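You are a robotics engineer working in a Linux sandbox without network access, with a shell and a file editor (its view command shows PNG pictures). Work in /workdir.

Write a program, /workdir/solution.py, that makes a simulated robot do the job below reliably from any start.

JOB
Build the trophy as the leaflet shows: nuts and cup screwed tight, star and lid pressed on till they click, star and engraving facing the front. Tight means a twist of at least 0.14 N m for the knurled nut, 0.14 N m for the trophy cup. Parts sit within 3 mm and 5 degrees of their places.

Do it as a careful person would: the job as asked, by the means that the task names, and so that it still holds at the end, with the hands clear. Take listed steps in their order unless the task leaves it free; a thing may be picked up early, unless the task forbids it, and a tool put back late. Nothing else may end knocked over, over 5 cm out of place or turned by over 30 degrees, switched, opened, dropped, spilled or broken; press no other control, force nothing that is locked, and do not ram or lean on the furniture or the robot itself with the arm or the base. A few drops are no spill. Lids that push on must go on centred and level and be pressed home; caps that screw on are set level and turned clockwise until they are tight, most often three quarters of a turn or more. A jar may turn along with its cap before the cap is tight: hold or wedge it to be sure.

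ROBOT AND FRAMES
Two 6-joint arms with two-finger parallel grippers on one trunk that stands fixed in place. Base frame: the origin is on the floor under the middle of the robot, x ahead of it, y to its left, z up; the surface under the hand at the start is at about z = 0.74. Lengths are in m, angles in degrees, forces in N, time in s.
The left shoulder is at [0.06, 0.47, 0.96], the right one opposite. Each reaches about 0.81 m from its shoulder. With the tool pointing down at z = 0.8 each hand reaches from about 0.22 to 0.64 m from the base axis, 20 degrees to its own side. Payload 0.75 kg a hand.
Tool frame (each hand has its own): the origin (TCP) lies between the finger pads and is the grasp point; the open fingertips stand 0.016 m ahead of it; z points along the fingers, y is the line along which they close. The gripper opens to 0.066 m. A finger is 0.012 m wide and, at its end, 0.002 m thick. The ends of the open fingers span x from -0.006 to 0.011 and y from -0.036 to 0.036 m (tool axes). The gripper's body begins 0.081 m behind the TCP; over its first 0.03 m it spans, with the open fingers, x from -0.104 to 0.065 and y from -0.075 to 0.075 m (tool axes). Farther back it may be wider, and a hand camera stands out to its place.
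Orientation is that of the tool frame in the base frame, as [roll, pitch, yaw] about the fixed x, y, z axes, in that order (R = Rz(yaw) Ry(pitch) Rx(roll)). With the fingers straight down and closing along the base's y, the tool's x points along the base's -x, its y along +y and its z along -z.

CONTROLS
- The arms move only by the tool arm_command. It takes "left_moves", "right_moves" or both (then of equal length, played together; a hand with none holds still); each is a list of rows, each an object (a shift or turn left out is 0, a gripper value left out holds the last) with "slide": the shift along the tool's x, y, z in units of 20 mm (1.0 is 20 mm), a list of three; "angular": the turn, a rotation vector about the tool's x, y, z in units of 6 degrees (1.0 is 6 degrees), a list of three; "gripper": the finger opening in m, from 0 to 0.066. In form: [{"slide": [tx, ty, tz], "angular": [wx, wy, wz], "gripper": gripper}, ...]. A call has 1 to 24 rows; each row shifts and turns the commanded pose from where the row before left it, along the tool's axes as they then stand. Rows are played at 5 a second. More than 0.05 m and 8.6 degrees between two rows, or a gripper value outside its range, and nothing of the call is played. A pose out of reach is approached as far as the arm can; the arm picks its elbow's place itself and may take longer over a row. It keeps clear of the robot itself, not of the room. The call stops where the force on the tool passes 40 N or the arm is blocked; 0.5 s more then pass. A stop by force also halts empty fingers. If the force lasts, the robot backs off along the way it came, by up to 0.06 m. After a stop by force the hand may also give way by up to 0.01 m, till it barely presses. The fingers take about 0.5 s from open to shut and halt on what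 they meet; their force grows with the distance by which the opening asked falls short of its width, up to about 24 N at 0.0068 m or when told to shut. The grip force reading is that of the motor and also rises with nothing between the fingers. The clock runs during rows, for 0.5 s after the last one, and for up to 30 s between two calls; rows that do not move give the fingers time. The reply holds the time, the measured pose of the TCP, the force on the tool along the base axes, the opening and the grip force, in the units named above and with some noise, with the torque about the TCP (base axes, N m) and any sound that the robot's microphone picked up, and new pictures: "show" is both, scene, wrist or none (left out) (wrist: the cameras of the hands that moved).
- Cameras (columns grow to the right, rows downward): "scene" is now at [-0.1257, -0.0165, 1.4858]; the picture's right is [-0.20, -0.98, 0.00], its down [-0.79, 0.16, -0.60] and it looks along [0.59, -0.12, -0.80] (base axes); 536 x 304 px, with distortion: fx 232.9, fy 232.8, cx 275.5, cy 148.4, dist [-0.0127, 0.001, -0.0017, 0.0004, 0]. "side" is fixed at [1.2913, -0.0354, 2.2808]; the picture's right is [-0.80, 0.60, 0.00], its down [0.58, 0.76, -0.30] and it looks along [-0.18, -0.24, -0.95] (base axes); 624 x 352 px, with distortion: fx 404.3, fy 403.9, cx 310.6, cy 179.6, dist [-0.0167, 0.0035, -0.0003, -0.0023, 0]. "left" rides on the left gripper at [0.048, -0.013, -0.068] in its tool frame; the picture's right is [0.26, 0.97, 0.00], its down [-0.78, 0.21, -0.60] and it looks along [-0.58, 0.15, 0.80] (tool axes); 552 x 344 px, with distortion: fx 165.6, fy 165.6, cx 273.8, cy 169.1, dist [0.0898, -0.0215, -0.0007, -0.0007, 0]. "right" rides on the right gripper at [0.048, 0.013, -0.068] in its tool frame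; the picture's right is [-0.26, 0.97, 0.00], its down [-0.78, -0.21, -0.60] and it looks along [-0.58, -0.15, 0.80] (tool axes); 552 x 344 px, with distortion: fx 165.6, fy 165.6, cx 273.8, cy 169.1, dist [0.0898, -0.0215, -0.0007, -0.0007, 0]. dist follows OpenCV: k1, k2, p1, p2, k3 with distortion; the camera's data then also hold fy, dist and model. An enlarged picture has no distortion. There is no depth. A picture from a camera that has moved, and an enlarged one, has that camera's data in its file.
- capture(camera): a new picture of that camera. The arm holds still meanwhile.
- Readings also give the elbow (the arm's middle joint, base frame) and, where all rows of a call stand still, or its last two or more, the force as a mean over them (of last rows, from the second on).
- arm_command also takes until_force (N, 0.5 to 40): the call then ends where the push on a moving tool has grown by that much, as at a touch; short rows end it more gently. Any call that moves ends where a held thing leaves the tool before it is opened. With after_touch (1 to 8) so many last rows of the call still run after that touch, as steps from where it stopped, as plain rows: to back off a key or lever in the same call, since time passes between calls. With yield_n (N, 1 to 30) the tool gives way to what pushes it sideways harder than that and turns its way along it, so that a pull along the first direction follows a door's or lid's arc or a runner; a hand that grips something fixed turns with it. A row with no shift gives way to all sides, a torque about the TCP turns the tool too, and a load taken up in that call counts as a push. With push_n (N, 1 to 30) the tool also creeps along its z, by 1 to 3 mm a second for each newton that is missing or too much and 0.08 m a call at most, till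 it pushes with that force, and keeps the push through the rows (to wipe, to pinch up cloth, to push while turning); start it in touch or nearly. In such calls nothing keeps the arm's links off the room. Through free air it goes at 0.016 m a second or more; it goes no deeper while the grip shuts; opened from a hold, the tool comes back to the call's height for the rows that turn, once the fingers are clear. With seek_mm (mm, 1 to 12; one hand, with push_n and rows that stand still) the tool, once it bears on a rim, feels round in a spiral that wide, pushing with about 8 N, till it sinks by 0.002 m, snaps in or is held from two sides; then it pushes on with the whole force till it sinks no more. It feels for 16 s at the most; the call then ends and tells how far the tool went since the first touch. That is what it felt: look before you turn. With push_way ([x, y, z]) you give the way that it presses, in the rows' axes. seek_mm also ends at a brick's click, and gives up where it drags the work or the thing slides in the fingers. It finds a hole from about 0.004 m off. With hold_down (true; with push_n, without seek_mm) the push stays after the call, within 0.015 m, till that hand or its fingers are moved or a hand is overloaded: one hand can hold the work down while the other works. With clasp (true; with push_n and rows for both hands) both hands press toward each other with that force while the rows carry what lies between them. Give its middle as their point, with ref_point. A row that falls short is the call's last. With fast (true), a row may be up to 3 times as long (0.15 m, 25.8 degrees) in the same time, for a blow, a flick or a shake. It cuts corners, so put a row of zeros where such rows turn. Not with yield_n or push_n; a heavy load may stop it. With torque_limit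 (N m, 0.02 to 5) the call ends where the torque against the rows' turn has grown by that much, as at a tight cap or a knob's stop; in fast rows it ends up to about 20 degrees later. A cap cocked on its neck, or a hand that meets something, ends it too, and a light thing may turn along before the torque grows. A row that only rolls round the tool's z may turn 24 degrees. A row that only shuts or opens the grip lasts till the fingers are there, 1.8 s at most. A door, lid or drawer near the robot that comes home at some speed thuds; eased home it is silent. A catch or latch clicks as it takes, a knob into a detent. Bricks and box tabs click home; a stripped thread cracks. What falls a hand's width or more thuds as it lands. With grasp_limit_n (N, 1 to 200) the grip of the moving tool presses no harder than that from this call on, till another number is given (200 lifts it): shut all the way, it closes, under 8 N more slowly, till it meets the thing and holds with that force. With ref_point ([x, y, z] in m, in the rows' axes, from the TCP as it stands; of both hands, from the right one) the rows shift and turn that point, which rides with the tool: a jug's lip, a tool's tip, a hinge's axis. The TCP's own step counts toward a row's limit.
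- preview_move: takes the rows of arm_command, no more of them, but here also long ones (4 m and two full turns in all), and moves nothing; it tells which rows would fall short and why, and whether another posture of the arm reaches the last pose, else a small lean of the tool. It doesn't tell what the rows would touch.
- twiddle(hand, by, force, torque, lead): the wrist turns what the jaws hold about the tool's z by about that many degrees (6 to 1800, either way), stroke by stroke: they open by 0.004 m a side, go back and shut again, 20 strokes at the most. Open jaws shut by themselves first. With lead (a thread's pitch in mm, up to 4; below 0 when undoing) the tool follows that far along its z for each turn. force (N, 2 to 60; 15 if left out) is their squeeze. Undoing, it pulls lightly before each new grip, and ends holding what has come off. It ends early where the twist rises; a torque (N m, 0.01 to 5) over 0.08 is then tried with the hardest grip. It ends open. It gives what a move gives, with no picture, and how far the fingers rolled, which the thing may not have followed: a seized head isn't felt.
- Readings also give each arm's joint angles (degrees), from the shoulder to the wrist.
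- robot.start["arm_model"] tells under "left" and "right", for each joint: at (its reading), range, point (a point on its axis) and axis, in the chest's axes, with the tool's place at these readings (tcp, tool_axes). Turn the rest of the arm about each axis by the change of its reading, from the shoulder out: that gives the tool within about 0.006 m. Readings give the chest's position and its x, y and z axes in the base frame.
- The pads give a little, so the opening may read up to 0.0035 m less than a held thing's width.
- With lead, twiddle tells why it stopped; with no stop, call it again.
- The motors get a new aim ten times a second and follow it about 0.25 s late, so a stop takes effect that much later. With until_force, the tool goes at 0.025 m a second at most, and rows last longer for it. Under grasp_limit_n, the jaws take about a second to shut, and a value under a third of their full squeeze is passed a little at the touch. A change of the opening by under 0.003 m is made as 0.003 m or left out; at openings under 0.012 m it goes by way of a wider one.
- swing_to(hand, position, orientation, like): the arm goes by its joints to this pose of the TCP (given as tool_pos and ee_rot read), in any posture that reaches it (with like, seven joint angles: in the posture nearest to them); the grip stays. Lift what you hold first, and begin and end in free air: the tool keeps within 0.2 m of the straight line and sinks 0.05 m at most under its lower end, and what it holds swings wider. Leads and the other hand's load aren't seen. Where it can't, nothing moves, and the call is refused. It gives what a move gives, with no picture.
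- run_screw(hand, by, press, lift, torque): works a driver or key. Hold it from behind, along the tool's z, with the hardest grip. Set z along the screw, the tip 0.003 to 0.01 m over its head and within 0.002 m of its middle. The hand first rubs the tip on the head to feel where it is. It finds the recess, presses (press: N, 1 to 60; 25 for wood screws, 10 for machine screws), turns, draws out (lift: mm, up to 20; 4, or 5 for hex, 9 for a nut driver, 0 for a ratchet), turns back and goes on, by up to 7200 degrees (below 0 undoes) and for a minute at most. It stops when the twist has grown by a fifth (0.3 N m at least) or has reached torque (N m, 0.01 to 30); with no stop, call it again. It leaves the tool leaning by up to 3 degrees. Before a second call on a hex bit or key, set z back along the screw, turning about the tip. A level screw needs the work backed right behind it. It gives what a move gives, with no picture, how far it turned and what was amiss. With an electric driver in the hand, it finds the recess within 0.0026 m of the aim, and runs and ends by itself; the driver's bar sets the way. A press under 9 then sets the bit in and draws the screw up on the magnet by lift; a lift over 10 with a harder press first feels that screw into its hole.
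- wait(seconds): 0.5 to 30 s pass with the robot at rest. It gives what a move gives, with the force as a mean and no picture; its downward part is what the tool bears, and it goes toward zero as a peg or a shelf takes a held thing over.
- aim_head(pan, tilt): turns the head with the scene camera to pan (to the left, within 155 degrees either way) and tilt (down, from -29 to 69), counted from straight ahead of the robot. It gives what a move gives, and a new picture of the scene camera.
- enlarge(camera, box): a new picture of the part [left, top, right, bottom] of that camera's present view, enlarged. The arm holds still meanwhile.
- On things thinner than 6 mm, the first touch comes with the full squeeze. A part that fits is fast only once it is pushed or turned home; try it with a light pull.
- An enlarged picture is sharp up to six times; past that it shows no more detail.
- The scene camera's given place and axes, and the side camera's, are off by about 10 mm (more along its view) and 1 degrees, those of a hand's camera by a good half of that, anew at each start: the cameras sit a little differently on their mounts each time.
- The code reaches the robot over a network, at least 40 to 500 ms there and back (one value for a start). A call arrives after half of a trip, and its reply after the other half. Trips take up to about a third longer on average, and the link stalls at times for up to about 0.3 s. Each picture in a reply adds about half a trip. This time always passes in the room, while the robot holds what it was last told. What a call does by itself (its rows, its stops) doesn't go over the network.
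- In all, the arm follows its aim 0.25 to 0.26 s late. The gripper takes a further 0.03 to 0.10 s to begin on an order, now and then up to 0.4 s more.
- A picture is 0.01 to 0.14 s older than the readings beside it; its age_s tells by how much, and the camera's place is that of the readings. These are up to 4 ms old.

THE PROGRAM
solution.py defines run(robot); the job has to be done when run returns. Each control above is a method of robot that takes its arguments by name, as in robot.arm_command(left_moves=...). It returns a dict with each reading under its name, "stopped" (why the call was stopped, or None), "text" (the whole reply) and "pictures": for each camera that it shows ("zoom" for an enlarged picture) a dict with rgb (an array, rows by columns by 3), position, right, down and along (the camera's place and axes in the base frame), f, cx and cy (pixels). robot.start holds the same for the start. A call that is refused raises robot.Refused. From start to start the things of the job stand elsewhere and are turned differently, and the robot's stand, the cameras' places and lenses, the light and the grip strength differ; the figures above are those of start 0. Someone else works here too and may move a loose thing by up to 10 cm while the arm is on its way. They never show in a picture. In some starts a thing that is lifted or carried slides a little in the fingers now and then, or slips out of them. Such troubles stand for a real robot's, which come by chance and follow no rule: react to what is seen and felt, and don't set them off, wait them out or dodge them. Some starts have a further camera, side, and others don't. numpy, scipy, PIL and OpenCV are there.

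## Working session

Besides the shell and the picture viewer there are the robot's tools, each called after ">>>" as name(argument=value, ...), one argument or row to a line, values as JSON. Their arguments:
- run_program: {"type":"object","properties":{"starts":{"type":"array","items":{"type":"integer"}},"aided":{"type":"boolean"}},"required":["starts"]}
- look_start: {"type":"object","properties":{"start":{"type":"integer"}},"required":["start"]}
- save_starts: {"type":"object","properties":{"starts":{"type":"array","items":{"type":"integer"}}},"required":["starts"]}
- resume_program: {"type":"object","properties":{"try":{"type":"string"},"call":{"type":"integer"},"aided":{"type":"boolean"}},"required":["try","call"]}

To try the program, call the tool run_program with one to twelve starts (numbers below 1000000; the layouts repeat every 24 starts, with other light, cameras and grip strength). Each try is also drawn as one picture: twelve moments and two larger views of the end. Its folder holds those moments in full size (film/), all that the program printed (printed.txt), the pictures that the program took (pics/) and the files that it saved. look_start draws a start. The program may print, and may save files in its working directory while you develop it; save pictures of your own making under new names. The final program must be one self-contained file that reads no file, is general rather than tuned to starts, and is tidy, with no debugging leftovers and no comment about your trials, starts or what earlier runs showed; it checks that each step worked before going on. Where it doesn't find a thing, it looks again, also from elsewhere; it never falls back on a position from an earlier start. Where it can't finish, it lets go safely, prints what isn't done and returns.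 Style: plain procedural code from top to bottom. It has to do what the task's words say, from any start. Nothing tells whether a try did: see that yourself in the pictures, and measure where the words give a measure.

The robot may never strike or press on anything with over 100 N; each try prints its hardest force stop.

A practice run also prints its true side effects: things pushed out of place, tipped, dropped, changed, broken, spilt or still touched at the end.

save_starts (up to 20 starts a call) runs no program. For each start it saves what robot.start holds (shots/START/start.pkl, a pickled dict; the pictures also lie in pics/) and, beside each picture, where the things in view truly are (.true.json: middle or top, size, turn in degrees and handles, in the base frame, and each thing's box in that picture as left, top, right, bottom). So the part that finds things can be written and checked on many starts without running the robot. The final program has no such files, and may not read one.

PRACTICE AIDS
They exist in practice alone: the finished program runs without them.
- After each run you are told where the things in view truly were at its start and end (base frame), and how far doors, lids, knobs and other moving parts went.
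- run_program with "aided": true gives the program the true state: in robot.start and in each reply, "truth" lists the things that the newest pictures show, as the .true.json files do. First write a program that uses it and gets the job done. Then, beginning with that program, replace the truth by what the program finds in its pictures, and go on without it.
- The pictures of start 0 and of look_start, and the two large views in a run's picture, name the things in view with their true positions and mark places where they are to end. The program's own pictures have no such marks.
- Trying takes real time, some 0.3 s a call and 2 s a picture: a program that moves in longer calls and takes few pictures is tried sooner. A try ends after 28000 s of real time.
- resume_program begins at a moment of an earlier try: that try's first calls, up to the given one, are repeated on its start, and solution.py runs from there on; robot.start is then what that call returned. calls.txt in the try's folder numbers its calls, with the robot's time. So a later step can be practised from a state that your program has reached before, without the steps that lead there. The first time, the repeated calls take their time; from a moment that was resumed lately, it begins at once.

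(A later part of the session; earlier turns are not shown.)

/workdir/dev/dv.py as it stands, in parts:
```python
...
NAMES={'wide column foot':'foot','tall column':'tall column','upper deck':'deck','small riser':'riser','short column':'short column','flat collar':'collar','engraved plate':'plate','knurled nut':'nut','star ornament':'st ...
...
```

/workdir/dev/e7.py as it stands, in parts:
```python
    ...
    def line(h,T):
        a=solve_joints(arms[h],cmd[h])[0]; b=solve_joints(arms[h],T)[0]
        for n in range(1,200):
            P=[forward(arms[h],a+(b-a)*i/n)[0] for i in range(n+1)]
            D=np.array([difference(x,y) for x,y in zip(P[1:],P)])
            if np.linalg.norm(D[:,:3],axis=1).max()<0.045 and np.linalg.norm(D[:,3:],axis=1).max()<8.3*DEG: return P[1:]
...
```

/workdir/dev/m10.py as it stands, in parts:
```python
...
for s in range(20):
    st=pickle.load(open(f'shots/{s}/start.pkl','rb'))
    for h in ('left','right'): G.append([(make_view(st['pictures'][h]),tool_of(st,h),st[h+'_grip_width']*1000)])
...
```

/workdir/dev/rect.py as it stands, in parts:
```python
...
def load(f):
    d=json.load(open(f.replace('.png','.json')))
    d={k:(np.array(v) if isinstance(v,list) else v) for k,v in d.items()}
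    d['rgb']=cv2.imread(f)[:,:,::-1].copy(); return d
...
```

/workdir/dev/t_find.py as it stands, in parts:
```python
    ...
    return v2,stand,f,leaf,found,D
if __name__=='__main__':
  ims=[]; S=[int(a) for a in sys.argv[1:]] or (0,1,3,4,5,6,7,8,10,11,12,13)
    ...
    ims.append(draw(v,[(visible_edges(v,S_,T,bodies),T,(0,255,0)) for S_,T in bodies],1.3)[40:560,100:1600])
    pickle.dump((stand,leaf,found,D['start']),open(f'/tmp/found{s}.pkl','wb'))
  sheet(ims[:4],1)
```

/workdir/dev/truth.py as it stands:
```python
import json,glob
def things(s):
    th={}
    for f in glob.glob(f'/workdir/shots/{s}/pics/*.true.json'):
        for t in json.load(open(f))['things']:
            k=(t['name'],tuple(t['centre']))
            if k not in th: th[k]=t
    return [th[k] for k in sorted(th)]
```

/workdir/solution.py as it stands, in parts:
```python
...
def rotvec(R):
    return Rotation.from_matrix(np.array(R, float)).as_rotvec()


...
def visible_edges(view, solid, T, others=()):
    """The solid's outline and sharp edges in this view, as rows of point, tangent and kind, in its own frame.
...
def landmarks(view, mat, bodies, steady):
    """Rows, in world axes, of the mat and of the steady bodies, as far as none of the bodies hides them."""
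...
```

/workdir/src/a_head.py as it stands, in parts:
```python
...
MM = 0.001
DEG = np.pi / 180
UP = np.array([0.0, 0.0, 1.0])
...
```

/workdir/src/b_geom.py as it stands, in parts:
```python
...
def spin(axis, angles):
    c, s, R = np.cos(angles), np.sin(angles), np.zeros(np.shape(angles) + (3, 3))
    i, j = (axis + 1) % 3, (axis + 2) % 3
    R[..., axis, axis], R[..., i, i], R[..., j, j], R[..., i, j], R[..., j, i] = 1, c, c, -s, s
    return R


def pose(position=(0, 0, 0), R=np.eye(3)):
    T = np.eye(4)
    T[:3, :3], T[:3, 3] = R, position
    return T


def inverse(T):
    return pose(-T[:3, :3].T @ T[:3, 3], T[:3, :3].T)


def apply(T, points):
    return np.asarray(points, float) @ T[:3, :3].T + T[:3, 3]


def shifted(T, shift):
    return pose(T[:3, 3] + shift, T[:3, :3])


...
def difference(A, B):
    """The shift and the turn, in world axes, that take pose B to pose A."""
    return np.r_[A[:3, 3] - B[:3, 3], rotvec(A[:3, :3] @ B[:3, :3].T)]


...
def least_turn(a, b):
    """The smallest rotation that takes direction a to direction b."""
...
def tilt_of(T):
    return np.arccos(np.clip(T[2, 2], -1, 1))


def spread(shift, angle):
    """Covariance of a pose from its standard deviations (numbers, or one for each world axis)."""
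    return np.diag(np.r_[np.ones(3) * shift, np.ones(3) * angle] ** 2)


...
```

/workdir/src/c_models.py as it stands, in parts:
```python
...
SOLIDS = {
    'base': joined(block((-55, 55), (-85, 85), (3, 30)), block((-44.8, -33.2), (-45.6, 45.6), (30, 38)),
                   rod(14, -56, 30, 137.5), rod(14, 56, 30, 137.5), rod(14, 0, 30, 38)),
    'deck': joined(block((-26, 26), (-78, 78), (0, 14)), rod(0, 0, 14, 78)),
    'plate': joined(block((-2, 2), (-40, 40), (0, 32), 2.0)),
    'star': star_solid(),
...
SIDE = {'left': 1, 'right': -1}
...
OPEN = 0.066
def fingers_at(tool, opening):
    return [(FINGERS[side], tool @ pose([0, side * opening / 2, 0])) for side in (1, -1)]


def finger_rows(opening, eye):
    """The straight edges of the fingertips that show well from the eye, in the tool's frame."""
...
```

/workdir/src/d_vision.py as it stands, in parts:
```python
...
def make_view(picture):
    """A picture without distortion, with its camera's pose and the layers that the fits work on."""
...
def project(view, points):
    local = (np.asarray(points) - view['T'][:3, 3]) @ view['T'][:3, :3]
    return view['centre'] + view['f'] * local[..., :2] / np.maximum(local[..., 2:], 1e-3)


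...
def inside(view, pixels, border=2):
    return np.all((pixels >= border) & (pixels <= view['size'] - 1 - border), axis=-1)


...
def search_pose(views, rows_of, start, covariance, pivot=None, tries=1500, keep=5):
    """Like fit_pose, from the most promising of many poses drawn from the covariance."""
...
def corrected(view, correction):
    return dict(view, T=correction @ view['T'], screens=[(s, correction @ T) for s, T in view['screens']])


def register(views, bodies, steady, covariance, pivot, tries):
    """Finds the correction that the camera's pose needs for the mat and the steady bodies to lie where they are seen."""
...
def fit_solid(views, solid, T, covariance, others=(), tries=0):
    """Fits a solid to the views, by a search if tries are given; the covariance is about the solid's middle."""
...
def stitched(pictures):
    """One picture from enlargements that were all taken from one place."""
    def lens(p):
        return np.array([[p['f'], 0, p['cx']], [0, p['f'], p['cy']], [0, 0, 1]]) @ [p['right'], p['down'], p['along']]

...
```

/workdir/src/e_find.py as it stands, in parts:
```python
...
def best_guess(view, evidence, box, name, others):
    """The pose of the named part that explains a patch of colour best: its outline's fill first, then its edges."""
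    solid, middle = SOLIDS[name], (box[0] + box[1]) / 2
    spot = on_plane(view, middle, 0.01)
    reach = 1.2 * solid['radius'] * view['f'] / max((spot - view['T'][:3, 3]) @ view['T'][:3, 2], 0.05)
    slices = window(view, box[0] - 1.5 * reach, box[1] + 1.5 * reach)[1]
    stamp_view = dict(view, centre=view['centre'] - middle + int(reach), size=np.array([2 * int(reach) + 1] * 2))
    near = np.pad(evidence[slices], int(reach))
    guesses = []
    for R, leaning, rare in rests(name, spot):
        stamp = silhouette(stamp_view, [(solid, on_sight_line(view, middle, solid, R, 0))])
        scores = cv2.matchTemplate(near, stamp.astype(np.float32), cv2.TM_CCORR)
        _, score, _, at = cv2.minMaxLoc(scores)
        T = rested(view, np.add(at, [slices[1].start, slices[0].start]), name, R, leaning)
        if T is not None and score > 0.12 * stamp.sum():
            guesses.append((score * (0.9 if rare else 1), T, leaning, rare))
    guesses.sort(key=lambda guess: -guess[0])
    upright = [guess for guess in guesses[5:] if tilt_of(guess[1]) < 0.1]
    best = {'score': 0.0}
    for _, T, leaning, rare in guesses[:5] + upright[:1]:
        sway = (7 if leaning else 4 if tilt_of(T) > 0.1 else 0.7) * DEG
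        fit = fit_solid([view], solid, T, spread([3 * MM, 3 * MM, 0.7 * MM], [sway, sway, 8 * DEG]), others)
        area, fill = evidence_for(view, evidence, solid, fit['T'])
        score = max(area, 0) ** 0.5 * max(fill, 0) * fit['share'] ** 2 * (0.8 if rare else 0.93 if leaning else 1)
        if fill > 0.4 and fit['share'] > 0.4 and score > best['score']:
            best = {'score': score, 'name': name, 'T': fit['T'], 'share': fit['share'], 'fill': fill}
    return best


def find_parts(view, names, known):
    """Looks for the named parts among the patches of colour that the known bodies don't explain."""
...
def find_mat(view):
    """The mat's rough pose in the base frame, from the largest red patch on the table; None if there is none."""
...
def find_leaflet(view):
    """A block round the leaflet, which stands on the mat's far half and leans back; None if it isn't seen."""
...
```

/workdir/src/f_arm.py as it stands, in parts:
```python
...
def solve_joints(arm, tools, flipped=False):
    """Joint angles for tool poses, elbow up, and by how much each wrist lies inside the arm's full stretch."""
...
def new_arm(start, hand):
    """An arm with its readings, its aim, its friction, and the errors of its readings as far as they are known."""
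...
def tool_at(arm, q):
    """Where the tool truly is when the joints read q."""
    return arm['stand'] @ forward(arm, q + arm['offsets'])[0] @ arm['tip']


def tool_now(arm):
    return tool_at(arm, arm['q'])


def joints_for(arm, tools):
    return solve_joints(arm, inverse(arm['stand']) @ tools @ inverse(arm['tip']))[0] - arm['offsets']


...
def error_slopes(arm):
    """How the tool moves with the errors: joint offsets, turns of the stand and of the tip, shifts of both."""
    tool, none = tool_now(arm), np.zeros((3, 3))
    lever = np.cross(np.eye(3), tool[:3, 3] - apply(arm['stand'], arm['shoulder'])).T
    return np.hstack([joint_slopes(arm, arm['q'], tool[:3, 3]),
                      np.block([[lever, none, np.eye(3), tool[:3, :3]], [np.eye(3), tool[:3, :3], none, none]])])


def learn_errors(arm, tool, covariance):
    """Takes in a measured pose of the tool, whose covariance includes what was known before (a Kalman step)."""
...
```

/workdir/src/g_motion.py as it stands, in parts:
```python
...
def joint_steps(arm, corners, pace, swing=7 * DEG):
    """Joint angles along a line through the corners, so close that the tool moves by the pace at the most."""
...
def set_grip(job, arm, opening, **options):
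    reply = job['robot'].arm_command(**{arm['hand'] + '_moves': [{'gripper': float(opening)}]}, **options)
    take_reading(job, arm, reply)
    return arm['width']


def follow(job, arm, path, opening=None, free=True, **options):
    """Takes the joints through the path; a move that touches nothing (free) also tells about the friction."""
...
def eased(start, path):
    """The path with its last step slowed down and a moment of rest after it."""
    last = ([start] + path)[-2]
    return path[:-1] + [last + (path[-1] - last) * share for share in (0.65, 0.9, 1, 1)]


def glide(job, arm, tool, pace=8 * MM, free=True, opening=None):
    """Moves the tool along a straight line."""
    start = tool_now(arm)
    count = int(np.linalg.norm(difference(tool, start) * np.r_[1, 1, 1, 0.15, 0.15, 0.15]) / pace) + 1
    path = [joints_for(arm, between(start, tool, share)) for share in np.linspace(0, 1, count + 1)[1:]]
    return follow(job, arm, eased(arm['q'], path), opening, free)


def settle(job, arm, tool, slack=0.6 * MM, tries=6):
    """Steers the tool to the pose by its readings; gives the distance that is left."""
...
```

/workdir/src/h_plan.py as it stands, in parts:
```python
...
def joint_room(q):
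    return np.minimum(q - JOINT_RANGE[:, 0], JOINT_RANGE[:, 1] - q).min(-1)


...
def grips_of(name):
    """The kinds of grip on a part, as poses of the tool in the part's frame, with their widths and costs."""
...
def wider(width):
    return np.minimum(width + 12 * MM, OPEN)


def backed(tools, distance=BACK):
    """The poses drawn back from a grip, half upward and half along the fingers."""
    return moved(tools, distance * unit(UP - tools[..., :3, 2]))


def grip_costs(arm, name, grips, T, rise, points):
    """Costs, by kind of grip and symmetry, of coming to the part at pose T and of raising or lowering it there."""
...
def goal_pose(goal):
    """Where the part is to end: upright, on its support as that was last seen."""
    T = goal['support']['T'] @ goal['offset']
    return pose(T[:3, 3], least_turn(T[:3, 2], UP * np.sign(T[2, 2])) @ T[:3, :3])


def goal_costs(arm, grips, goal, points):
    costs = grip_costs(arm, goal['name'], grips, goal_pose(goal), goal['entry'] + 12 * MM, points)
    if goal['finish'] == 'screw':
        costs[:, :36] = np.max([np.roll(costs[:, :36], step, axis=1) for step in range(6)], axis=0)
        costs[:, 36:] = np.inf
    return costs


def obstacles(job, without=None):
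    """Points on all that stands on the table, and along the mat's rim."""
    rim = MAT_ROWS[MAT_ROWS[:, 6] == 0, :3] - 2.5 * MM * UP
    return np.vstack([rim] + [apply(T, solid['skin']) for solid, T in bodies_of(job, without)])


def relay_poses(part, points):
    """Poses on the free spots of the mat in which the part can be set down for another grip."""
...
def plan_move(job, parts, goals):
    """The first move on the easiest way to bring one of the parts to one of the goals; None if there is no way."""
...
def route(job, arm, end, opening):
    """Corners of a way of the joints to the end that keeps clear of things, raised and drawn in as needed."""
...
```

```bash
cd /workdir; python3 - <<'E'
p='src/e_find.py'; s=open(p).read()
s=s.replace("""        score = max(area, 0) ** 0.5 * max(fill, 0) * fit['share'] ** 2 * (0.8 if rare else 0.93 if leaning else 1)
""","""        chance = (0.7 if tilt_of(T) > 1 and name != 'star' else 1) * (0.9 if rare or leaning else 1)
        score = max(area, 0) ** 0.5 * max(fill, 0) * fit['share'] ** 2 * chance
""")
open(p,'w').write(s)
E
cat > src/i_look.py <<'E'
# ---------------------------------------------------------------- looking

def bodies_of(job, without=None):
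    """All that stands on the table, as (solid, pose) pairs."""
    parts = [part for part in job['parts'] if part is not without and part['state'] in ('loose', 'placed')]
    return job['fixtures'] + [(SOLIDS[part['name']], part['T']) for part in parts]


def corners_of(part, margin=0.0):
    corners = apply(part['T'], SOLIDS[part['name']]['corners'])
    return np.vstack([corners + margin * way for way in np.vstack([np.eye(3)[:2], -np.eye(3)[:2]])])


def enlarged(job, camera, lens, points, widest):
    """An enlarged picture of the camera that shows the points, as far as they lie in the widest share of its view."""
    pixels = project(lens, points).clip(0, lens['size'])
    share = np.clip(1.1 * (np.ptp(pixels, axis=0) / lens['size']).max(), 0.2, widest)
    half = share * lens['size'] / 2
    middle = ((pixels.min(0) + pixels.max(0)) / 2).clip(half, lens['size'] - half)
    box = [int(value) for value in np.r_[middle - half, middle + half]]
    return job['robot'].enlarge(camera=camera, box=box)['pictures']['zoom']


def snapshot(job, arm, points, widest=0.9):
    """A view from the hand, placed by the arm's readings."""
    view = make_view(enlarged(job, arm['hand'], dict(arm['lens'], T=tool_now(arm) @ arm['mount']), points, widest))
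    arm['q'] = solve_joints(arm, view['T'] @ inverse(arm['given_mount']))[0]
    return dict(view, T=tool_now(arm) @ arm['mount'], screens=fingers_at(tool_now(arm), arm['width']))


def held_body(arm):
    return [(SOLIDS[arm['held']['name']], tool_now(arm) @ arm['held']['in hand'])] if arm['held'] else []


def look(job, arm, framings, steady=None):
    """Takes a view for each framing and finds where the hand truly is; gives the views, placed accordingly."""
    views = [snapshot(job, arm, points) for points in framings]
    tool, slopes, bodies = tool_now(arm), error_slopes(arm), bodies_of(job)
    steady = [body for body in bodies if body[0] is SOLIDS['base']] if steady is None else steady
    screened = [dict(view, screens=view['screens'] + held_body(arm)) for view in views]
    for drift in (1, 6):
        doubt = arm['doubt'] + drift ** 2 * np.diag(np.repeat([0, 0, 0, 0.12 * DEG, 0, 0.4 * MM], 3) ** 2)
        expected = slopes @ doubt @ slopes.T
        tries = int(np.clip(np.trace(expected[:3, :3]) / MM ** 2 * 20, 100, 3500))
        fit = register(screened, bodies, steady, expected, tool[:3, 3], tries)
        if fit['share'] > 0.42 and fit['count'] > 12 and fit['surprise'] < 40:
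            arm['doubt'] = doubt
            learn_errors(arm, fit['correction'] @ tool, fit['covariance'])
            return [dict(corrected(view, fit['correction']), sure=True) for view in views]
    return [dict(view, sure=False) for view in views]


def measure_mount(job, arm):
    """Finds where the hand camera truly sits from its views of the fingertips at two openings."""
    views = []
    for opening in (OPEN, 0.028):
        set_grip(job, arm, opening)
        tips = np.array(list(product((-0.03, 0.03), (-opening / 2 - 0.025, opening / 2 + 0.025), (-0.005, 0.025))))
        view = snapshot(job, arm, apply(tool_now(arm), tips), 0.6)
        views.append(dict(view, T=arm['mount'], opening=arm['width']))

    def rows_of(view, T):
        rows = finger_rows(view['opening'], apply(inverse(T), view['T'][:3, 3]))
        return rows[inside(view, project(view, apply(T, rows[:, :3])))]

    fit = search_pose(views, rows_of, np.eye(4), spread([6 * MM, 4 * MM, 7 * MM], 0.45 * DEG), arm['mount'][:3, 3], 4000, 8)
    if fit['share'] > 0.7:
        arm['mount'] = inverse(fit['T']) @ arm['mount']
    return fit['share'] > 0.7


def locate(job, views, part, reach=3 * MM):
    """Measures a part near the place where it is thought to rest; tells whether it is there."""
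    solid, T = SOLIDS[part['name']], part['T']
    sway = (0.8 if abs(T[2, 2]) > 0.997 else 4) * DEG
    fit = fit_solid(views, solid, T, spread([reach, reach, 0.4 * reach], [sway, sway, 4 * DEG]), bodies_of(job, part), 600)
    if fit['share'] < 0.5 or fit['count'] < 40:
        return False
    part['T'] = fit['T']
    return True


def measure_held(job, arm, views, reach):
    """Measures how the part sits between the fingers, which keep it centred and square to their closing line."""
    part, tool = arm['held'], tool_now(arm)
    solid, T = SOLIDS[part['name']], tool @ part['in hand']
    axes = np.kron(np.eye(2), tool[:3, :3])
    lever = np.eye(6)
    lever[:3, 3:] = np.cross(np.eye(3), apply(T, solid['middle']) - apply(tool, PAD)).T
    for scale in (1, 3):
        slip = spread(np.array([reach, 0.4 * reach, reach]) * scale, np.array([0.6, 1.6, 0.6]) * reach / MM * DEG * scale)
        fit = fit_solid(views, solid, T, lever @ axes @ slip @ axes.T @ lever.T, bodies_of(job), 700 * scale)
        if fit['share'] > 0.55 and fit['count'] > 30:
            part['in hand'] = inverse(tool) @ fit['T']
            return True
    return False


def survey_view(job):
    """The work area as the head camera sees it, in one enlarged view placed by the mat's grid; None without a mat."""
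    for tilt in (48, 40, 56):
        whole = make_view(job['robot'].aim_head(pan=0, tilt=tilt)['pictures']['scene'])
        mat = find_mat(whole)
        if mat is not None:
            whole = corrected(whole, inverse(mat))
            tiles = [enlarged(job, 'scene', whole, np.array([[x, y - 0.25, 0], [x, y + 0.25, 0]]), whole['f'] / 1000)
                     for x in (-0.285, -0.055) for y in (-0.33, 0, 0.33)]
            view = corrected(make_view(stitched(tiles)), inverse(mat))
            fit = register([view], bodies_of(job), [], spread([6 * MM, 6 * MM, 12 * MM], DEG), np.array([-0.15, 0, 0]), 3000)
            if fit['share'] > 0.4:
                seen = corrected(view, fit['correction'])
                return dict(seen, stand=shifted(inverse(mat), (seen['T'] - view['T'])[:3, 3] * [1, 1, 0]))
    return None


E
cat > src/j_hands.py <<'E'
# ---------------------------------------------------------------- handling

def travel(job, arm, end, opening=None):
    """Takes the arm to these joint angles by a clear way, setting the opening as it goes."""
    corners = route(job, arm, end, max(arm['width'], opening or 0))
    if corners is None:
        return False
    return follow(job, arm, eased(arm['q'], joint_steps(arm, corners, 0.036)), opening)


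def park(job, arm):
    if not arm['parked']:
        rest = pose([0.28, 0.52 * SIDE[arm['hand']], 1.05], np.diag([-1, 1, -1]))
        arm['parked'] = travel(job, arm, solve_joints(arm, rest)[0])
    return arm['parked']


def go_to(job, arm, tool, opening=None):
    """Parks the other arm and takes this one to the pose."""
    q = joints_for(arm, tool)
    return (joint_room(q) > -3 * DEG and all(park(job, other) for other in job['arms'] if other is not arm)
            and travel(job, arm, q, opening))


def pick(job, move):
    """Comes to the part, measures it from close by, grips it and lifts it; tells whether it is in the hand."""
    arm, part, opening = move['arm'], move['part'], wider(move['width'])
    for _ in range(3):
        if not go_to(job, arm, backed(part['T'] @ move['grip']), opening):
            return False
        views = look(job, arm, [corners_of(part, 0.03)])
        if not locate(job, views, part):
            part['state'] = 'lost'
            return False
        tool = part['T'] @ move['grip']
        if np.linalg.norm(difference(backed(tool), tool_now(arm)) * np.r_[1, 1, 1, 0.1, 0.1, 0.1]) < 0.012:
            break
    settle(job, arm, backed(tool), 2 * MM)
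    glide(job, arm, backed(tool, 3 * MM))
    settle(job, arm, tool)
    part['in hand'] = inverse(tool_now(arm)) @ part['T']
    part['width'] = set_grip(job, arm, 0)
    if not -6 * MM < part['width'] - move['width'] < 2 * MM or part['width'] < MM:
        set_grip(job, arm, opening)
        glide(job, arm, backed(tool))
        return False
    part['in hand'][1, 3] -= apply(part['in hand'], apply(move['grip'], PAD))[1]
    arm['held'], part['state'] = part, 'held'
    glide(job, arm, shifted(tool, LIFT * UP))
    return still_held(job, arm)


def still_held(job, arm):
    part = arm['held']
    if arm['width'] < max(part['width'] - 5 * MM, part['width'] / 2):
        arm['held'], part['state'] = None, 'lost'
    return arm['held'] is not None


def let_go(job, arm, state):
    part = arm['held']
    part['T'], part['state'], arm['held'] = tool_now(arm) @ part['in hand'], state, None
    set_grip(job, arm, wider(part['width'] + 2 * MM))
    glide(job, arm, backed(tool_now(arm)))


def carry(job, arm, T):
    """Carries the part to pose T and measures, there, how it sits in the hand."""
    part = arm['held']
    if not go_to(job, arm, T @ inverse(part['in hand'])) or not still_held(job, arm):
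        return False
    return True


def set_down(job, arm, T):
    """Sets the part down at pose T on the mat."""
    part = arm['held']
    if not carry(job, arm, shifted(T, LIFT * UP)):
        return False
    part['T'] = tool_now(arm) @ part['in hand']
    views = look(job, arm, [np.vstack([corners_of(part, 0.01), corners_of(dict(part, T=T), 0.03)])])
    measure_held(job, arm, views, 1.5 * MM)
    tool = T @ inverse(part['in hand'])
    glide(job, arm, shifted(tool, 3 * MM * UP))
    settle(job, arm, shifted(tool, -0.3 * MM * UP), tries=3)
    let_go(job, arm, 'loose')
    part['T'] = T
    return True


def aim_at(job, arm, goal, turn):
    """Looks at the held part over its place; gives the pose of the tool in which the part would sit there."""
    part, support = arm['held'], goal['support']
    part['T'] = tool_now(arm) @ part['in hand']
    mouth = goal_pose(goal)[:3, 3] + goal['entry'] * UP
    close = np.vstack([corners_of(part, 6 * MM), mouth - 0.015 * UP])
    views = look(job, arm, [np.vstack([close, corners_of(job['base'], 0.03)]), close])
    if not measure_held(job, arm, views[1:], 1.5 * MM):
        return None
    if support is not job['base']:
        fit = fit_solid(views, SOLIDS[support['name']], support['T'], spread([0.7 * MM, 0.7 * MM, 0.4 * MM], 0.3 * DEG),
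                        bodies_of(job, support) + held_body(arm))
        support['T'] = fit['T'] if fit['share'] > 0.5 else support['T']
    return goal_pose(goal) @ turn @ inverse(part['in hand'])


def thread_on(job, arm, goal, turn):
    """Brings the held part over its place and lowers it till it has entered; gives the tool's pose at the seat."""
    entry = goal['entry'] * UP
    if not carry(job, arm, shifted(goal_pose(goal) @ turn, entry + 12 * MM * UP)):
        return None
    for _ in range(5):
        seat = aim_at(job, arm, goal, turn)
        if seat is None or not still_held(job, arm):
            return None
        far = np.linalg.norm(difference(seat, tool_now(arm)) * np.r_[1, 1, 0, 0.08, 0.08, 0.08]) > 4 * MM
        settle(job, arm, shifted(seat, entry + (8 if far else 5) * MM * UP), 0.5 * MM)
        if not far:
            return seat
    return None


E
cat > src/k_job.py <<'E'
# ---------------------------------------------------------------- the job
# The leaflet's steps: part, what it goes on, its places there (mm), how far above them it enters (mm), its finish.

STEPS = [('star', 'base', [(14, 0, 30)], 8, 'press'),
         ('foot', 'base', [(14, -56, 30), (14, 56, 30)], 107.5, 'rest'),
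         ('tall column', 'base', [(14, -56, 42), (14, 56, 42)], 95.5, 'rest'),
         ('plate', 'base', [(-39, 0, 30)], 8, 'rest'),
         ('deck', 'base', [(14, 0, 112)], 25.5, 'rest'),
         ('nut', 'base', [(14, -56, 126), (14, 56, 126)], 11.5, 'screw'),
         ('riser', 'deck', [(0, 0, 14)], 64, 'rest'),
         ('short column', 'deck', [(0, 0, 28)], 50, 'rest'),
         ('collar', 'deck', [(0, 0, 60)], 18, 'rest'),
         ('cup', 'deck', [(0, 0, 68)], 10, 'screw'),
         ('lid', 'cup', [(0, 0, 60.3)], 5.7, 'press')]


def new_job(robot):
    names = ['base'] + [name for name, _, places, _, _ in STEPS for _ in places]
    parts = [{'name': name, 'state': 'lost', 'T': None} for name in names]
    goals = [{'name': name, 'support': parts[names.index(support)], 'offset': pose(np.array(place) * MM),
              'entry': entry * MM, 'finish': finish, 'part': None, 'done': False}
             for name, support, places, entry, finish in STEPS for place in places]
    return {'robot': robot, 'arms': [new_arm(robot.start, hand) for hand in SIDE], 'parts': parts, 'base': parts[0],
            'goals': goals, 'fixtures': [], 'clicks': 0}


def take_in(job, view, parts):
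    """Looks for these parts in the view and notes where they are."""
    known = [body for body in bodies_of(job) if all(body[1] is not part['T'] for part in parts)]
    waiting = list(parts)
    for found in find_parts(view, [part['name'] for part in parts], known):
        alike = [part for part in waiting if part['name'] == found['name']]
        part = min(alike, key=lambda p: 1 if p['state'] == 'lost' else np.linalg.norm((p['T'] - found['T'])[:3, 3]))
        part['T'], part['state'] = found['T'], 'loose'
        waiting = [other for other in waiting if other is not part]


def survey(job):
    """Looks over the table with the head camera and notes where the loose parts are."""
    view = survey_view(job) if all(park(job, arm) for arm in job['arms']) else None
    if view is None:
        return None
    if job['base']['state'] == 'lost':
        leaflet = find_leaflet(view)
        job['fixtures'] = [(leaflet, np.eye(4))] if leaflet else []
    take_in(job, view, [part for part in job['parts'] if part['state'] in ('loose', 'lost')])
    return view


def leaning(position, heading, lean):
    return pose(position, spin(2, heading * DEG) @ spin(1, -lean * DEG) @ np.diag([-1, 1, -1]))


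def calibrate(job, arm):
    """Measures the hand camera's mount and the errors of the arm's readings; gives the views of the base."""
    base, side, views = job['base'], SIDE[arm['hand']], []
    for k, (x, y, z, heading, lean) in enumerate(((-0.14, 0.15, 0.21, -35, 15), (-0.09, 0.17, 0.17, -70, 30),
                                                  (-0.17, 0.10, 0.16, -10, 25))):
        if go_to(job, arm, leaning(base['T'][:3, 3] + [x, side * y, z], side * heading, lean)):
            if 'measured' not in arm and measure_mount(job, arm):
                arm['measured'] = True
            set_grip(job, arm, OPEN)
            if not views:
                look(job, arm, [corners_of(base, 0.15)], [body for body in bodies_of(job) if body[1] is not None][1:])
            views += [view for view in look(job, arm, [corners_of(base, 0.06)], []) if view['sure']]
    return views if 'measured' in arm else []


def prepare(job):
    view = survey(job)
    if view is None or job['base']['state'] == 'lost':
        return False
    views = []
    for arm in job['arms']:
        arm['stand'] = view['stand']
        views.append(calibrate(job, arm))
    if not all(views):
        return False
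    base = job['base']
    base['T'] = pose(base['T'][:3, 3] * [1, 1, 0], least_turn(base['T'][:3, 2], UP) @ base['T'][:3, :3])
    base['T'] = fit_solid(views[0] + views[1], SOLIDS['base'], base['T'],
                          spread([2 * MM, 2 * MM, 0.1 * MM], [0.02 * DEG, 0.02 * DEG, DEG]), bodies_of(job, base))['T']
    base['state'] = 'placed'
    return True


E
python3 dev/t_find.py 2>&1 | tail -24 | cut -c1-200
cat > dev/t_plan.py <<'E'
from dv import *
from truth import things
class Fake: pass
def true_pose(t,m):
    n=NAMES[t['name']]
    R=spin(2,(t['yaw']+90)*DEG)@spin(1,t['tilt']*DEG)
    return n,R
def fake_job(s):
    stand,leaf,found,start=pickle.load(open(f'/tmp/found{s}.pkl','rb'))
    r=Fake(); r.start=pickle.load(open(f'shots/{s}/start.pkl','rb')); job=new_job(r); job['fixtures']=[(leaf,np.eye(4))]
    pl=[x for x in things(s) if 'plate' in x['name']][0]['centre']
    for a in job['arms']: a['stand']=pose(-np.array([pl[0]+.11,pl[1]-.3,.752]))
    for f in found:
        p=[p for p in job['parts'] if p['name']==f['name'] and p['state']=='lost'][0]; p['T']=f['T']; p['state']='loose'
    job['base']['state']='placed'; job['base']['T']=pose([-.145,0,0]); return job
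def describe(arm,tool):
    z=tool[:3,2]; q=joints_for(arm,tool)/DEG
    return 'az%d ln%d%s'%(np.degrees(np.arctan2(z[1],z[0])),np.degrees(np.arccos(-z[2])),' UP' if tool[2,0]>0.05 else '')+' q'+str(q.round().astype(int).tolist()).replace(' ','')
def plan_all(job,verbose=True):
    out=[]
    for name,*_ in STEPS:
        for n in range(8):
            goals=[g for g in job['goals'] if g['name']==name and not g['done']]
            if not goals: break
            t=time.time(); m=plan_move(job,[p for p in job['parts'] if p['name']==name and p['state']=='loose'],goals); t=time.time()-t
            if m is None: print('  NO PLAN',name); out.append('NO '+name); break
            arm,part=m['arm'],m['part']; a=part['T']@m['grip']; T=m['rest']@m['turn']; b=T@m['grip']; msg=''
            t2=time.time()
            for other in job['arms']:
                if other is not arm: other['q']=solve_joints(other,pose([0.28,0.52*SIDE[other['hand']],1.05],np.diag([-1,1,-1])))[0]
            c=route(job,arm,joints_for(arm,backed(a)),wider(m['width'])); msg+=' r%s'%(c and len(c))
            arm['q']=joints_for(arm,shifted(a,LIFT*UP)); arm['held']=part; part['state']='held'; part['in hand']=inverse(m['grip'])
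            c=route(job,arm,joints_for(arm,shifted(b,UP*(m['goal']['entry']+.012 if m['goal'] else LIFT))),m['width']); msg+=' r%s'%(c and len(c))
            arm['q']=joints_for(arm,backed(b)); arm['held']=None
            if verbose: print(' ',name,arm['hand'][0],'%.1f'%m['cost'],'t%.1f+%.1f'%(t,time.time()-t2),'h%d'%(apply(m['grip'],PAD)[2]*1000),describe(arm,a),'->',describe(arm,b),'' if m['goal'] else 'RELAY %s t%d'%((T[:2,3]*1000).round(),tilt_of(T)/DEG),msg)
            out.append('%s%s%.1f%s'%(name[:4],arm['hand'][0].upper() if m['goal'] else '~',m['cost'],' NOROUTE' if 'None' in msg else ''))
            part['T']=m['rest']; part['state']='placed' if m['goal'] else 'loose'
            if m['goal']: m['goal']['done']=True
        for g in job['goals']:
            if g['name']==name and not g['done']:
                p=[p for p in job['parts'] if p['name']==name and p['state']=='loose'][0]; p['T']=goal_pose(g); p['state']='placed'; g['done']=True
    return out
if __name__=='__main__':
    for s in [int(a) for a in sys.argv[1:]]:
        t=time.time(); print(s,' '.join(plan_all(fake_job(s),len(sys.argv)<4)),'%.0fs'%(time.time()-t))
E
timeout 300 python3 dev/t_plan.py 0
```

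```text
0 t 13.4 reg 0.67 stand err [-10.  -6.   0.] -0.008 leaf [81.  4. -0.] [264. 435. 280.] 15
     nut d1.2 tilt 0/0 sh0.81 fi0.60; star d0.3 tilt 98/100 sh0.93 fi0.64; foot d2.6 tilt 29/21 sh0.93 fi0.91
1 t 13.6 reg 0.68 stand err [-6.  7.  0.] 0.011 leaf [81.  2. -0.] [264. 434. 280.] 15
     collar d0.7 tilt 0/0 sh0.91 fi0.64
3 t 12.6 reg 0.67 stand err [  2. -10.   0.] -0.011 leaf [81.  5. -0.] [264. 440. 280.] 15
     plate d5.8 tilt 0/0 sh0.61 fi0.87; star d4.5 tilt 90/90 sh0.91 fi0.63
4 t 12.9 reg 0.68 stand err [-10.  -7.   0.] -0.013 leaf [81.  4. -0.] [264. 435. 280.] 15
     plate d3.8 tilt 0/0 sh0.67 fi0.88; nut d1.0 tilt 0/0 sh0.82 fi0.62
5 t 12.2 reg 0.69 stand err [4. 1. 0.] -0.001 leaf [81.  5. -0.] [264. 439. 280.] 15
     plate d4.5 tilt 0/0 sh0.72 fi0.89
6 t 13.7 reg 0.69 stand err [11. -7.  0.] 0.001 leaf [80.  6. -0.] [263. 437. 280.] 15
     plate d4.7 tilt 0/0 sh0.74 fi0.85; collar d3.2 tilt 31/31 sh0.94 fi0.78
7 t 13.4 reg 0.67 stand err [-11.  13.   0.] 0.006 leaf [81.  5. -0.] [264. 439. 280.] 15
     collar d0.8 tilt 0/0 sh0.90 fi0.64
8 t 12.3 reg 0.69 stand err [ 1. 13.  0.] 0.019 leaf [81.  5. -0.] [264. 438. 280.] 15
     nut d1.4 tilt 0/0 sh0.79 fi0.63; nut d1.6 tilt 0/0 sh0.77 fi0.59
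10 t 12.9 reg 0.68 stand err [-11. -15.   0.] -0.023 leaf [81.  5. -0.] [264. 437. 280.] 15
     plate d7.4 tilt 0/0 sh0.67 fi0.84
11 t 12.9 reg 0.68 stand err [ 3. -4.  0.] -0.002 leaf [81.  4. -0.] [264. 438. 280.] 15
     plate d3.0 tilt 0/0 sh0.76 fi0.87; nut d1.0 tilt 0/0 sh0.79 fi0.53
12 t 12.3 reg 0.7 stand err [ -2. -14.   0.] -0.014 leaf [81.  5. -0.] [264. 439. 280.] 15
     plate d4.6 tilt 0/0 sh0.74 fi0.85; collar d0.4 tilt 0/0 sh0.90 fi0.64
13 t 13.6 reg 0.69 stand err [-10.   8.   0.] 0.001 leaf [81.  5. -0.] [264. 440. 280.] 15
     plate d3.1 tilt 0/0 sh0.74 fi0.86; tall column d0.8 tilt 0/0 sh0.52 fi1.00
  NO PLAN star
  foot r 3.5 t2.3+0.5 h7 az7 ln58 q[60,43,111,-110,46,138] -> az59 ln29 q[29,49,69,24,39,-46]   r2 r4
  foot l 4.3 t1.1+0.1 h7 az-90 ln39 q[-32,43,93,-62,38,107] -> az-50 ln40 q[-41,60,50,-11,30,16]   r2 r3
  tall column r 2.6 t14.4+0.3 h35 az-14 ln41 UP q[57,30,128,-83,40,-52] -> az70 ln50 q[23,44,80,67,37,-96]   r2 r3
  tall column l 2.9 t5.3+0.1 h35 az26 ln44 q[-40,43,90,62,47,-113] -> az-30 ln45 q[-46,55,56,25,28,-34]   r3 r4
  plate l 5.9 t1.0+0.9 h23 az-90 ln60 q[-2,61,64,-66,72,121] -> az-90 ln59 q[-35,63,53,-72,48,99]   r4 r4
  deck l 3.3 t4.0+0.6 h38 az-46 ln50 q[-14,54,67,-62,27,81] -> az-47 ln50 q[-46,57,39,-1,34,2]   r4 r4
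  nut r 3.1 t4.8+0.2 h9 az100 ln20 q[11,39,92,26,52,-106] -> az59 ln19 q[31,48,48,10,67,-32]   r2 r3
  nut l 3.6 t1.5+0.1 h9 az-79 ln45 q[-19,42,98,-74,40,120] -> az-19 ln45 q[-49,53,47,30,42,-44]   r2 r3
  NO PLAN riser
  short column r 2.5 t2.8+0.2 h18 az50 ln34 q[-3,45,83,47,40,-89] -> az29 ln35 q[40,42,60,-8,44,14]   r2 r3
  collar r 2.3 t2.6+0.2 h7 az-63 ln35 q[21,36,105,-51,48,123] -> az39 ln35 q[38,40,58,2,47,-3]   r3 r3
  cup r 2.8 t1.2+0.7 h54 az33 ln39 q[14,52,64,26,30,-38] -> az59 ln40 q[33,38,53,21,54,-34]   r3 r4
  lid r 2.8 t1.1+1.3 h28 az-21 ln54 q[18,52,78,-86,31,110] -> az70 ln54 q[28,34,61,47,48,-62]   r3 r3
0 NO star footR3.5 footL4.3 tallR2.6 tallL2.9 platL5.9 deckL3.3 nutR3.1 nutL3.6 NO riser shorR2.5 collR2.3 cupR2.8 lidR2.8 52s
```

```bash
cd /workdir; cat > /tmp/t.py <<'E'
import sys; sys.path.insert(0,'dev')
from t_plan import *
job=fake_job(0); name='star'; g=grips_of(name); print(len(g['tools']))
part=[p for p in job['parts'] if p['name']==name][0]; pts=obstacles(job,part); print(len(pts))
def show(c):
    for h in range(2):
        ks=np.argsort(c[h].min(1)+g['costs'])[:8]
        print(h,np.isfinite(c[h].min(1)).sum(),[(describe(job['arms'][h],g['tools'][k]).split(' q')[0],round(float(c[h][k].min()),1)) for k in ks if np.isfinite(c[h][k].min())])
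show(np.array([grip_costs(a,name,g,part['T'],LIFT,pts) for a in job['arms']]))
show(np.array([goal_costs(a,g,job['goals'][0],pts) for a in job['arms']]))
P=relay_poses(part,pts); print(len(P))
print(sorted(set(describe(job['arms'][0],T).split(' q')[0] for T in g['tools'] if abs(T[1,2])<.01)))
E
python3 /tmp/t.py
```

```text
767
12880
0 0 []
1 0 []
0 0 []
1 18 [('az12 ln50', 2.3), ('az12 ln54', 2.3), ('az12 ln59', 2.2), ('az0 ln50', 2.4), ('az12 ln65', 2.3), ('az0 ln54', 2.4), ('az0 ln40', 2.6), ('az24 ln65', 2.4)]
412
['az0 ln0', 'az0 ln100', 'az0 ln100 UP', 'az0 ln105', 'az0 ln105 UP', 'az0 ln110', 'az0 ln110 UP', 'az0 ln115', 'az0 ln115 UP', 'az0 ln119', 'az0 ln119 UP', 'az0 ln125', 'az0 ln125 UP', 'az0 ln130', 'az0 ln130 UP', 'az0 ln135', 'az0 ln135 UP', 'az0 ln25 UP', 'az0 ln29 UP', 'az0 ln35', 'az0 ln35 UP', 'az0 ln40', 'az0 ln40 UP', 'az0 ln45', 'az0 ln45 UP', 'az0 ln50', 'az0 ln50 UP', 'az0 ln54', 'az0 ln54 UP', 'az0 ln59', 'az0 ln59 UP', 'az0 ln65', 'az0 ln65 UP', 'az0 ln70', 'az0 ln70 UP', 'az0 ln75', 'az0 ln75 UP', 'az0 ln80', 'az0 ln80 UP', 'az0 ln85', 'az0 ln85 UP', 'az0 ln90', 'az0 ln90 UP', 'az0 ln95', 'az0 ln95 UP']
```

```bash
cd /workdir; cat > dev/wrap.py <<'E'
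# ---- dev wrapper (not part of the final program)
import pickle, time, os, sys, traceback
np.set_printoptions(precision=2, suppress=True, linewidth=200)
DEV={'n':0,'t0':time.time(),'clock':0,'k':0,'job':None,'log':[],'truth':None,'draw':True}
def d6(A,B):
    d=difference(A,B); return np.r_[d[:3]*1000,d[3:]/DEG].round(1)
def say(*a): print('%4d %5.0f %5.0f'%(DEV['n'],DEV['clock'],time.time()-DEV['t0']),*a,flush=True)
class Spy:
    def __init__(s,robot): s.robot=robot; s.start=robot.start; s.Refused=robot.Refused
    def __getattr__(s,name):
        f=getattr(s.robot,name)
        def call(**kw):
            r=f(**kw); DEV['n']+=1; DEV['clock']=r.get('clock',DEV['clock'])
            if r.get('truth'): DEV['truth']=r['truth']
            DEV['log'].append((DEV['n'],name,kw,{k:v for k,v in r.items() if k not in('pictures','text','truth')}))
            if r.get('stopped'): say('STOPPED',r['stopped'])
            for k in r:
                if 'sound' in k or 'heard' in k: say('SOUND',k,r[k])
            return r
        return call
def strip(job): return {k:v for k,v in job.items() if k!='robot'}
class _P(pickle.Pickler):
    def persistent_id(s,o):
        for k,v in SOLIDS.items():
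            if o is v: return k
class _U(pickle.Unpickler):
    def persistent_load(s,k): return SOLIDS[k]
def dump(obj,name):
    with open(name,'wb') as f: _P(f).dump(obj)
def load(name): return _U(open(name,'rb')).load()
def save(job,tag,extra=None):
    dump((strip(job),extra,DEV['n']),'state_%04d_%s.pkl'%(DEV['n'],tag.replace(' ','_')))
def resume(robot,path):
    job,extra,DEV['n']=load(path); job['robot']=Spy(robot); return job,extra
def overlay(views,items,tag):
    ims=[]
    for v in views:
        im=v['rgb'].copy()
        for rows_of,col in items:
            rows,T=rows_of(v)
            for u in (project(v,apply(T,rows[:,:3])) if len(rows) else []): cv2.circle(im,tuple(int(x) for x in u.clip(-999,9999)*16),9,col,-1,cv2.LINE_AA,4)
        cv2.putText(im,'%d %s'%(DEV['n'],tag),(4,14),0,.45,(255,255,255),3,cv2.LINE_AA); cv2.putText(im,'%d %s'%(DEV['n'],tag),(4,14),0,.45,(0,0,0),1,cv2.LINE_AA); ims.append(im)
    for im in ims:
        DEV['k']+=1; cv2.imwrite('o_%04d_%03d.jpg'%(DEV['n'],DEV['k']),im[:,:,::-1],[1,88])
def light(views): return [{k:(cv2.imencode('.png',x)[1] if k=='rgb' else x) for k,x in v.items() if k not in('colour','red','lines','screens')} for v in views]
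_register=register
def register(views,bodies,steady,cov,pivot,tries):
    t=time.time(); f=_register(views,bodies,steady,cov,pivot,tries)
    say('   reg sh%.2f n%d su%.0f'%(f['share'],f['count'],f['surprise']),'corr',d6(f['correction']@pose(pivot),pose(pivot)),'sd',(np.sqrt(np.diag(f['covariance']))[:3]*1000).round(2),'tries',tries,'t%.1f'%(time.time()-t))
    DEV['reg']=(bodies,steady)
    if not DEV.get('infit') or f['share']<.45: overlay([corrected(v,f['correction']) for v in views],[(lambda v:(landmarks(v,bodies,steady),np.eye(4)),(0,255,255))],'reg %.2f'%f['share'])
    return f
_fit_solid=fit_solid
def fit_solid(views,solid,T,cov,others=(),tries=0):
    t=time.time(); f=_fit_solid(views,solid,T,cov,others,tries)
    if sys._getframe(1).f_code.co_name!='best_guess':
        name=[k for k,v in SOLIDS.items() if v is solid][0]; who=sys._getframe(1).f_code.co_name; M=pose(solid['middle'])
        say('   fit',who,name,'sh%.2f n%d su%.0f'%(f['share'],f['count'],f['surprise']),'moved',d6(f['T']@M,T@M),'at',(f['T'][:3,3]*1000).round(1),'tilt %.1f'%(tilt_of(f['T'])/DEG),'t%.1f'%(time.time()-t))
        items=[(lambda v:(visible_edges(v,solid,f['T'],others),f['T']),(0,255,0))]
        if 'reg' in DEV: items.insert(0,(lambda v:(landmarks(v,DEV['reg'][0]+[(solid,f['T'])]*(who=='measure_held'),DEV['reg'][1]),np.eye(4)),(0,255,255)))
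        overlay(views,items,'%s %s %.2f'%(who,name,f['share']))
    return f
_look=look
def look(job,arm,framings,steady=None):
    DEV['infit']=steady is None; pre=pickle.dumps(None); views=_look(job,arm,framings,steady); DEV['infit']=False
    dump((strip(job),arm['hand'],light(views),DEV['truth']),'look_%04d.pkl'%DEV['n']); return views
def traced(name,show=lambda a,r:''):
    f=globals()[name]
    def g(*a,**k):
        n=DEV['n']; t=time.time(); r=f(*a,**k); say(' ',name,'calls',DEV['n']-n,'t%.0f'%(time.time()-t),show(a,r)); return r
    globals()[name]=g
def describe(arm,tool):
    z=tool[:3,2]; q=joints_for(arm,tool)/DEG
    return 'az%d ln%d%s'%(np.degrees(np.arctan2(z[1],z[0])),np.degrees(np.arccos(-z[2])),' UP' if tool[2,0]>0.05 else '')+' q'+str(q.round().astype(int).tolist()).replace(' ','')
traced('settle',lambda a,r:'left %s band %s'%(d6(tool_now(a[1]),a[2]),a[1]['band']/DEG))
traced('glide',lambda a,r:'left %s'%d6(tool_now(a[1]),a[2]))
traced('travel',lambda a,r:'%s %s left %s'%(a[1]['hand'],r,d6(tool_now(a[1]),tool_at(a[1],a[2]))))
traced('set_grip',lambda a,r:'%.1f -> %.1f'%(a[2]*1000,r*1000))
traced('measure_mount',lambda a,r:'%s %s'%(r,d6(a[1]['mount'],a[1]['given_mount'])))
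traced('survey',lambda a,r:' '.join(p['name'] for p in a[0]['parts'] if p['state']=='lost'))
traced('plan_move',lambda a,m:'NONE' if m is None else '== %s %s %.1f h%d %s -> %s %s'%(m['part']['name'],m['arm']['hand'],m['cost'],apply(m['grip'],PAD)[2]*1000,describe(m['arm'],m['part']['T']@m['grip']),describe(m['arm'],m['rest']@m['turn']@m['grip']),'' if m['goal'] else 'RELAY'))
def guarded(body):
    def run(robot):
        try: body(robot)
        except Exception: traceback.print_exc(file=sys.stdout)
        finally: pickle.dump(DEV['log'],open('calls.pkl','wb')); say('end')
    return run
E
cat > dev/x1.py <<'E'
@guarded
def run(robot):
    job=new_job(Spy(robot)); ok=prepare(job); save(job,'prepared')
    say('prepared',ok,job['base']['T'][:3,3]*1000,rotvec(job['base']['T'][:3,:3])/DEG)
    for a in job['arms']: say(a['hand'],a['offsets']/DEG,d6(a['tip'],np.eye(4)),d6(a['stand'],np.eye(4)))
E
cat > mk.sh <<'E'
#!/bin/bash
cd /workdir; cat src/*.py dev/wrap.py "$@" > solution.py; python3 -m py_compile solution.py && wc -l solution.py
E
chmod +x mk.sh; ./mk.sh dev/x1.py
```

```text
1637 solution.py
```

>>> run_program(
  starts=[2],
  aided=true,
)

```text
start 2: the program ran to its end; ended at 70 s after 38 calls; force stops 0; side effects: none; picture: runs/012_start2/film.png
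truly, at the start (base frame, m): wide column foot middle [0.485, 0.141, 0.758], turned -177.0 degrees; tall column middle [0.564, -0.138, 0.787], turned -19.0 degrees; wide column foot middle [0.653, -0.117, 0.758], turned 136.0 degrees; tall column middle [0.371, 0.02, 0.775], turned 55.0 degrees; upper deck middle [0.64, 0.275, 0.799], turned -90.0 degrees; small riser middle [0.354, -0.313, 0.747], turned 4.0 degrees; short column middle [0.43, -0.186, 0.768], turned 136.0 degrees; flat collar middle [0.437, -0.425, 0.756], turned -36.0 degrees; engraved plate middle [0.545, 0.285, 0.768], turned -90.0 degrees; knurled nut middle [0.443, 0.202, 0.758], turned -22.0 degrees; knurled nut middle [0.45, -0.265, 0.758], turned -90.0 degrees; star ornament middle [0.352, 0.231, 0.749], turned -128.0 degrees; trophy cup middle [0.625, -0.238, 0.776], turned -163.0 degrees; trophy lid middle [0.645, -0.325, 0.771], turned -90.0 degrees; trophy base middle [0.51, -0.015, 0.821], turned -90.0 degrees
truly, at the end (base frame, m): wide column foot middle [0.485, 0.141, 0.758], turned -177.0 degrees; tall column middle [0.564, -0.138, 0.787], turned -19.0 degrees; wide column foot middle [0.653, -0.117, 0.758], turned 136.0 degrees; tall column middle [0.371, 0.02, 0.775], turned 55.0 degrees; upper deck middle [0.64, 0.275, 0.799], turned -90.0 degrees; small riser middle [0.354, -0.313, 0.747], turned 4.0 degrees; short column middle [0.43, -0.186, 0.768], turned 136.0 degrees; flat collar middle [0.437, -0.425, 0.756], turned -36.0 degrees; engraved plate middle [0.545, 0.285, 0.768], turned -90.0 degrees; knurled nut middle [0.443, 0.202, 0.758], turned -22.0 degrees; knurled nut middle [0.45, -0.265, 0.758], turned -90.0 degrees; star ornament middle [0.352, 0.231,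 0.749], turned -128.0 degrees; trophy cup middle [0.625, -0.238, 0.776], turned -163.0 degrees; trophy lid middle [0.645, -0.325, 0.771], turned -90.0 degrees; trophy base middle [0.51, -0.015, 0.821], turned -90.0 degrees; red job board middle [0.655, -0.015, 0.75], turned -90.0 degrees
  28    43   measure_mount calls 4 t6 True [ 6.  -0.3 -4.4 -0.1  0.2 -0.2]
  15    31    44   set_grip calls 1 t1 66.0 -> 66.1
  16    31    47    reg sh0.87 n2614 su2 corr [-12.3   8.1  -2.2   2.3   1.2  -1.6] sd [0.1  0.11 0.12] tries 3500 t1.4
  17    31    50    reg sh0.85 n220 su1 corr [-0.3 -0.2  0.4  0.   0.  -0.1] sd [0.16 0.2  0.26] tries 100 t0.1
  18    36    53   travel calls 1 t3 left True left [-3.2 -1.3 -2.2  0.1  0.4 -0.3]
  19    37    54   set_grip calls 1 t2 66.0 -> 66.1
  20    37    56    reg sh0.82 n210 su2 corr [-0.5 -1.4 -1.1  0.1  0.3 -0.4] sd [0.18 0.16 0.2 ] tries 199 t0.1
  21    41    59   travel calls 1 t3 left True left [ 0.9 -0.1  3.9 -0.2 -0.3  0.1]
  22    42    61   set_grip calls 1 t2 66.0 -> 66.1
  23    42    62    reg sh0.90 n184 su2 corr [ 0.2 -0.6  0.8  0.1 -0.   0. ] sd [0.12 0.19 0.18] tries 100 t0.1
  24    48    66   travel calls 1 t4 left True left [-0.7  1.3 -1.9 -0.9  0.4  0.3]
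  25    53    70   travel calls 1 t4 right True left [-5.   6.7  3.4  0.7 -0.3 -0.1]
  26    54    71   set_grip calls 1 t1 66.0 -> 66.1
  28    56    74   set_grip calls 1 t1 28.0 -> 28.0
  29    56    76   measure_mount calls 4 t5 True [  9.9  -0.2 -14.2  -0.2  -0.3  -0.1]
  30    58    77   set_grip calls 1 t1 66.0 -> 66.1
  31    58    79    reg sh0.84 n2401 su4 corr [-19.    1.8   2.    2.2  -0.2  -0.2] sd [0.15 0.15 0.14] tries 3500 t1.2
  32    58    81    reg sh0.76 n191 su1 corr [-0.3  0.1  0.2 -0.1 -0.  -0. ] sd [0.15 0.21 0.27] tries 100 t0.1
  33    63    84   travel calls 1 t3 right True left [-1.3  0.6 -0.4  0.2  0.4  0.1]
  34    64    85   set_grip calls 1 t1 66.0 -> 66.1
  35    64    86    reg sh0.76 n192 su2 corr [-0.2 -2.7  0.5 -0.3 -0.5 -0.5] sd [0.15 0.15 0.21] tries 218 t0.0
  36    68    89   travel calls 1 t3 right True left [ 1.9 -0.6  1.2  0.  -0.4 -0.2]
  37    69    91   set_grip calls 1 t1 66.0 -> 66.1
  38    69    92    reg sh0.80 n201 su1 corr [-0.4 -0.8 -0.4 -0.1 -0.1  0. ] sd [0.13 0.18 0.21] tries 100 t0.0
  38    69    92    fit prepare base sh0.85 n4103 su6 moved [-1.3 -0.1 -0.2 -0.   0.  -0.2] at [-144.6    0.3   -0.2] tilt 0.0 t0.1
  38    69    92 prepared True [-144.63    0.26   -0.23] [-0.    0.01 -0.02]
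  38    69    92 left [-0.1  -0.25  0.15  0.6   2.57  1.18] [ 1.   0.4 -0.   0.   0.1  0.1] [-649.6   12.9 -750.4   -0.2    0.2   -0.3]
  38    69    92 right [ 0.   -0.09  0.4   1.47 -1.97 -0.16] [-0.3  0.7 -0.7  0.  -0.1 -0. ] [-654.8    9.7 -751.8   -0.1   -0.1   -0.1]
  38    69    92 end
```

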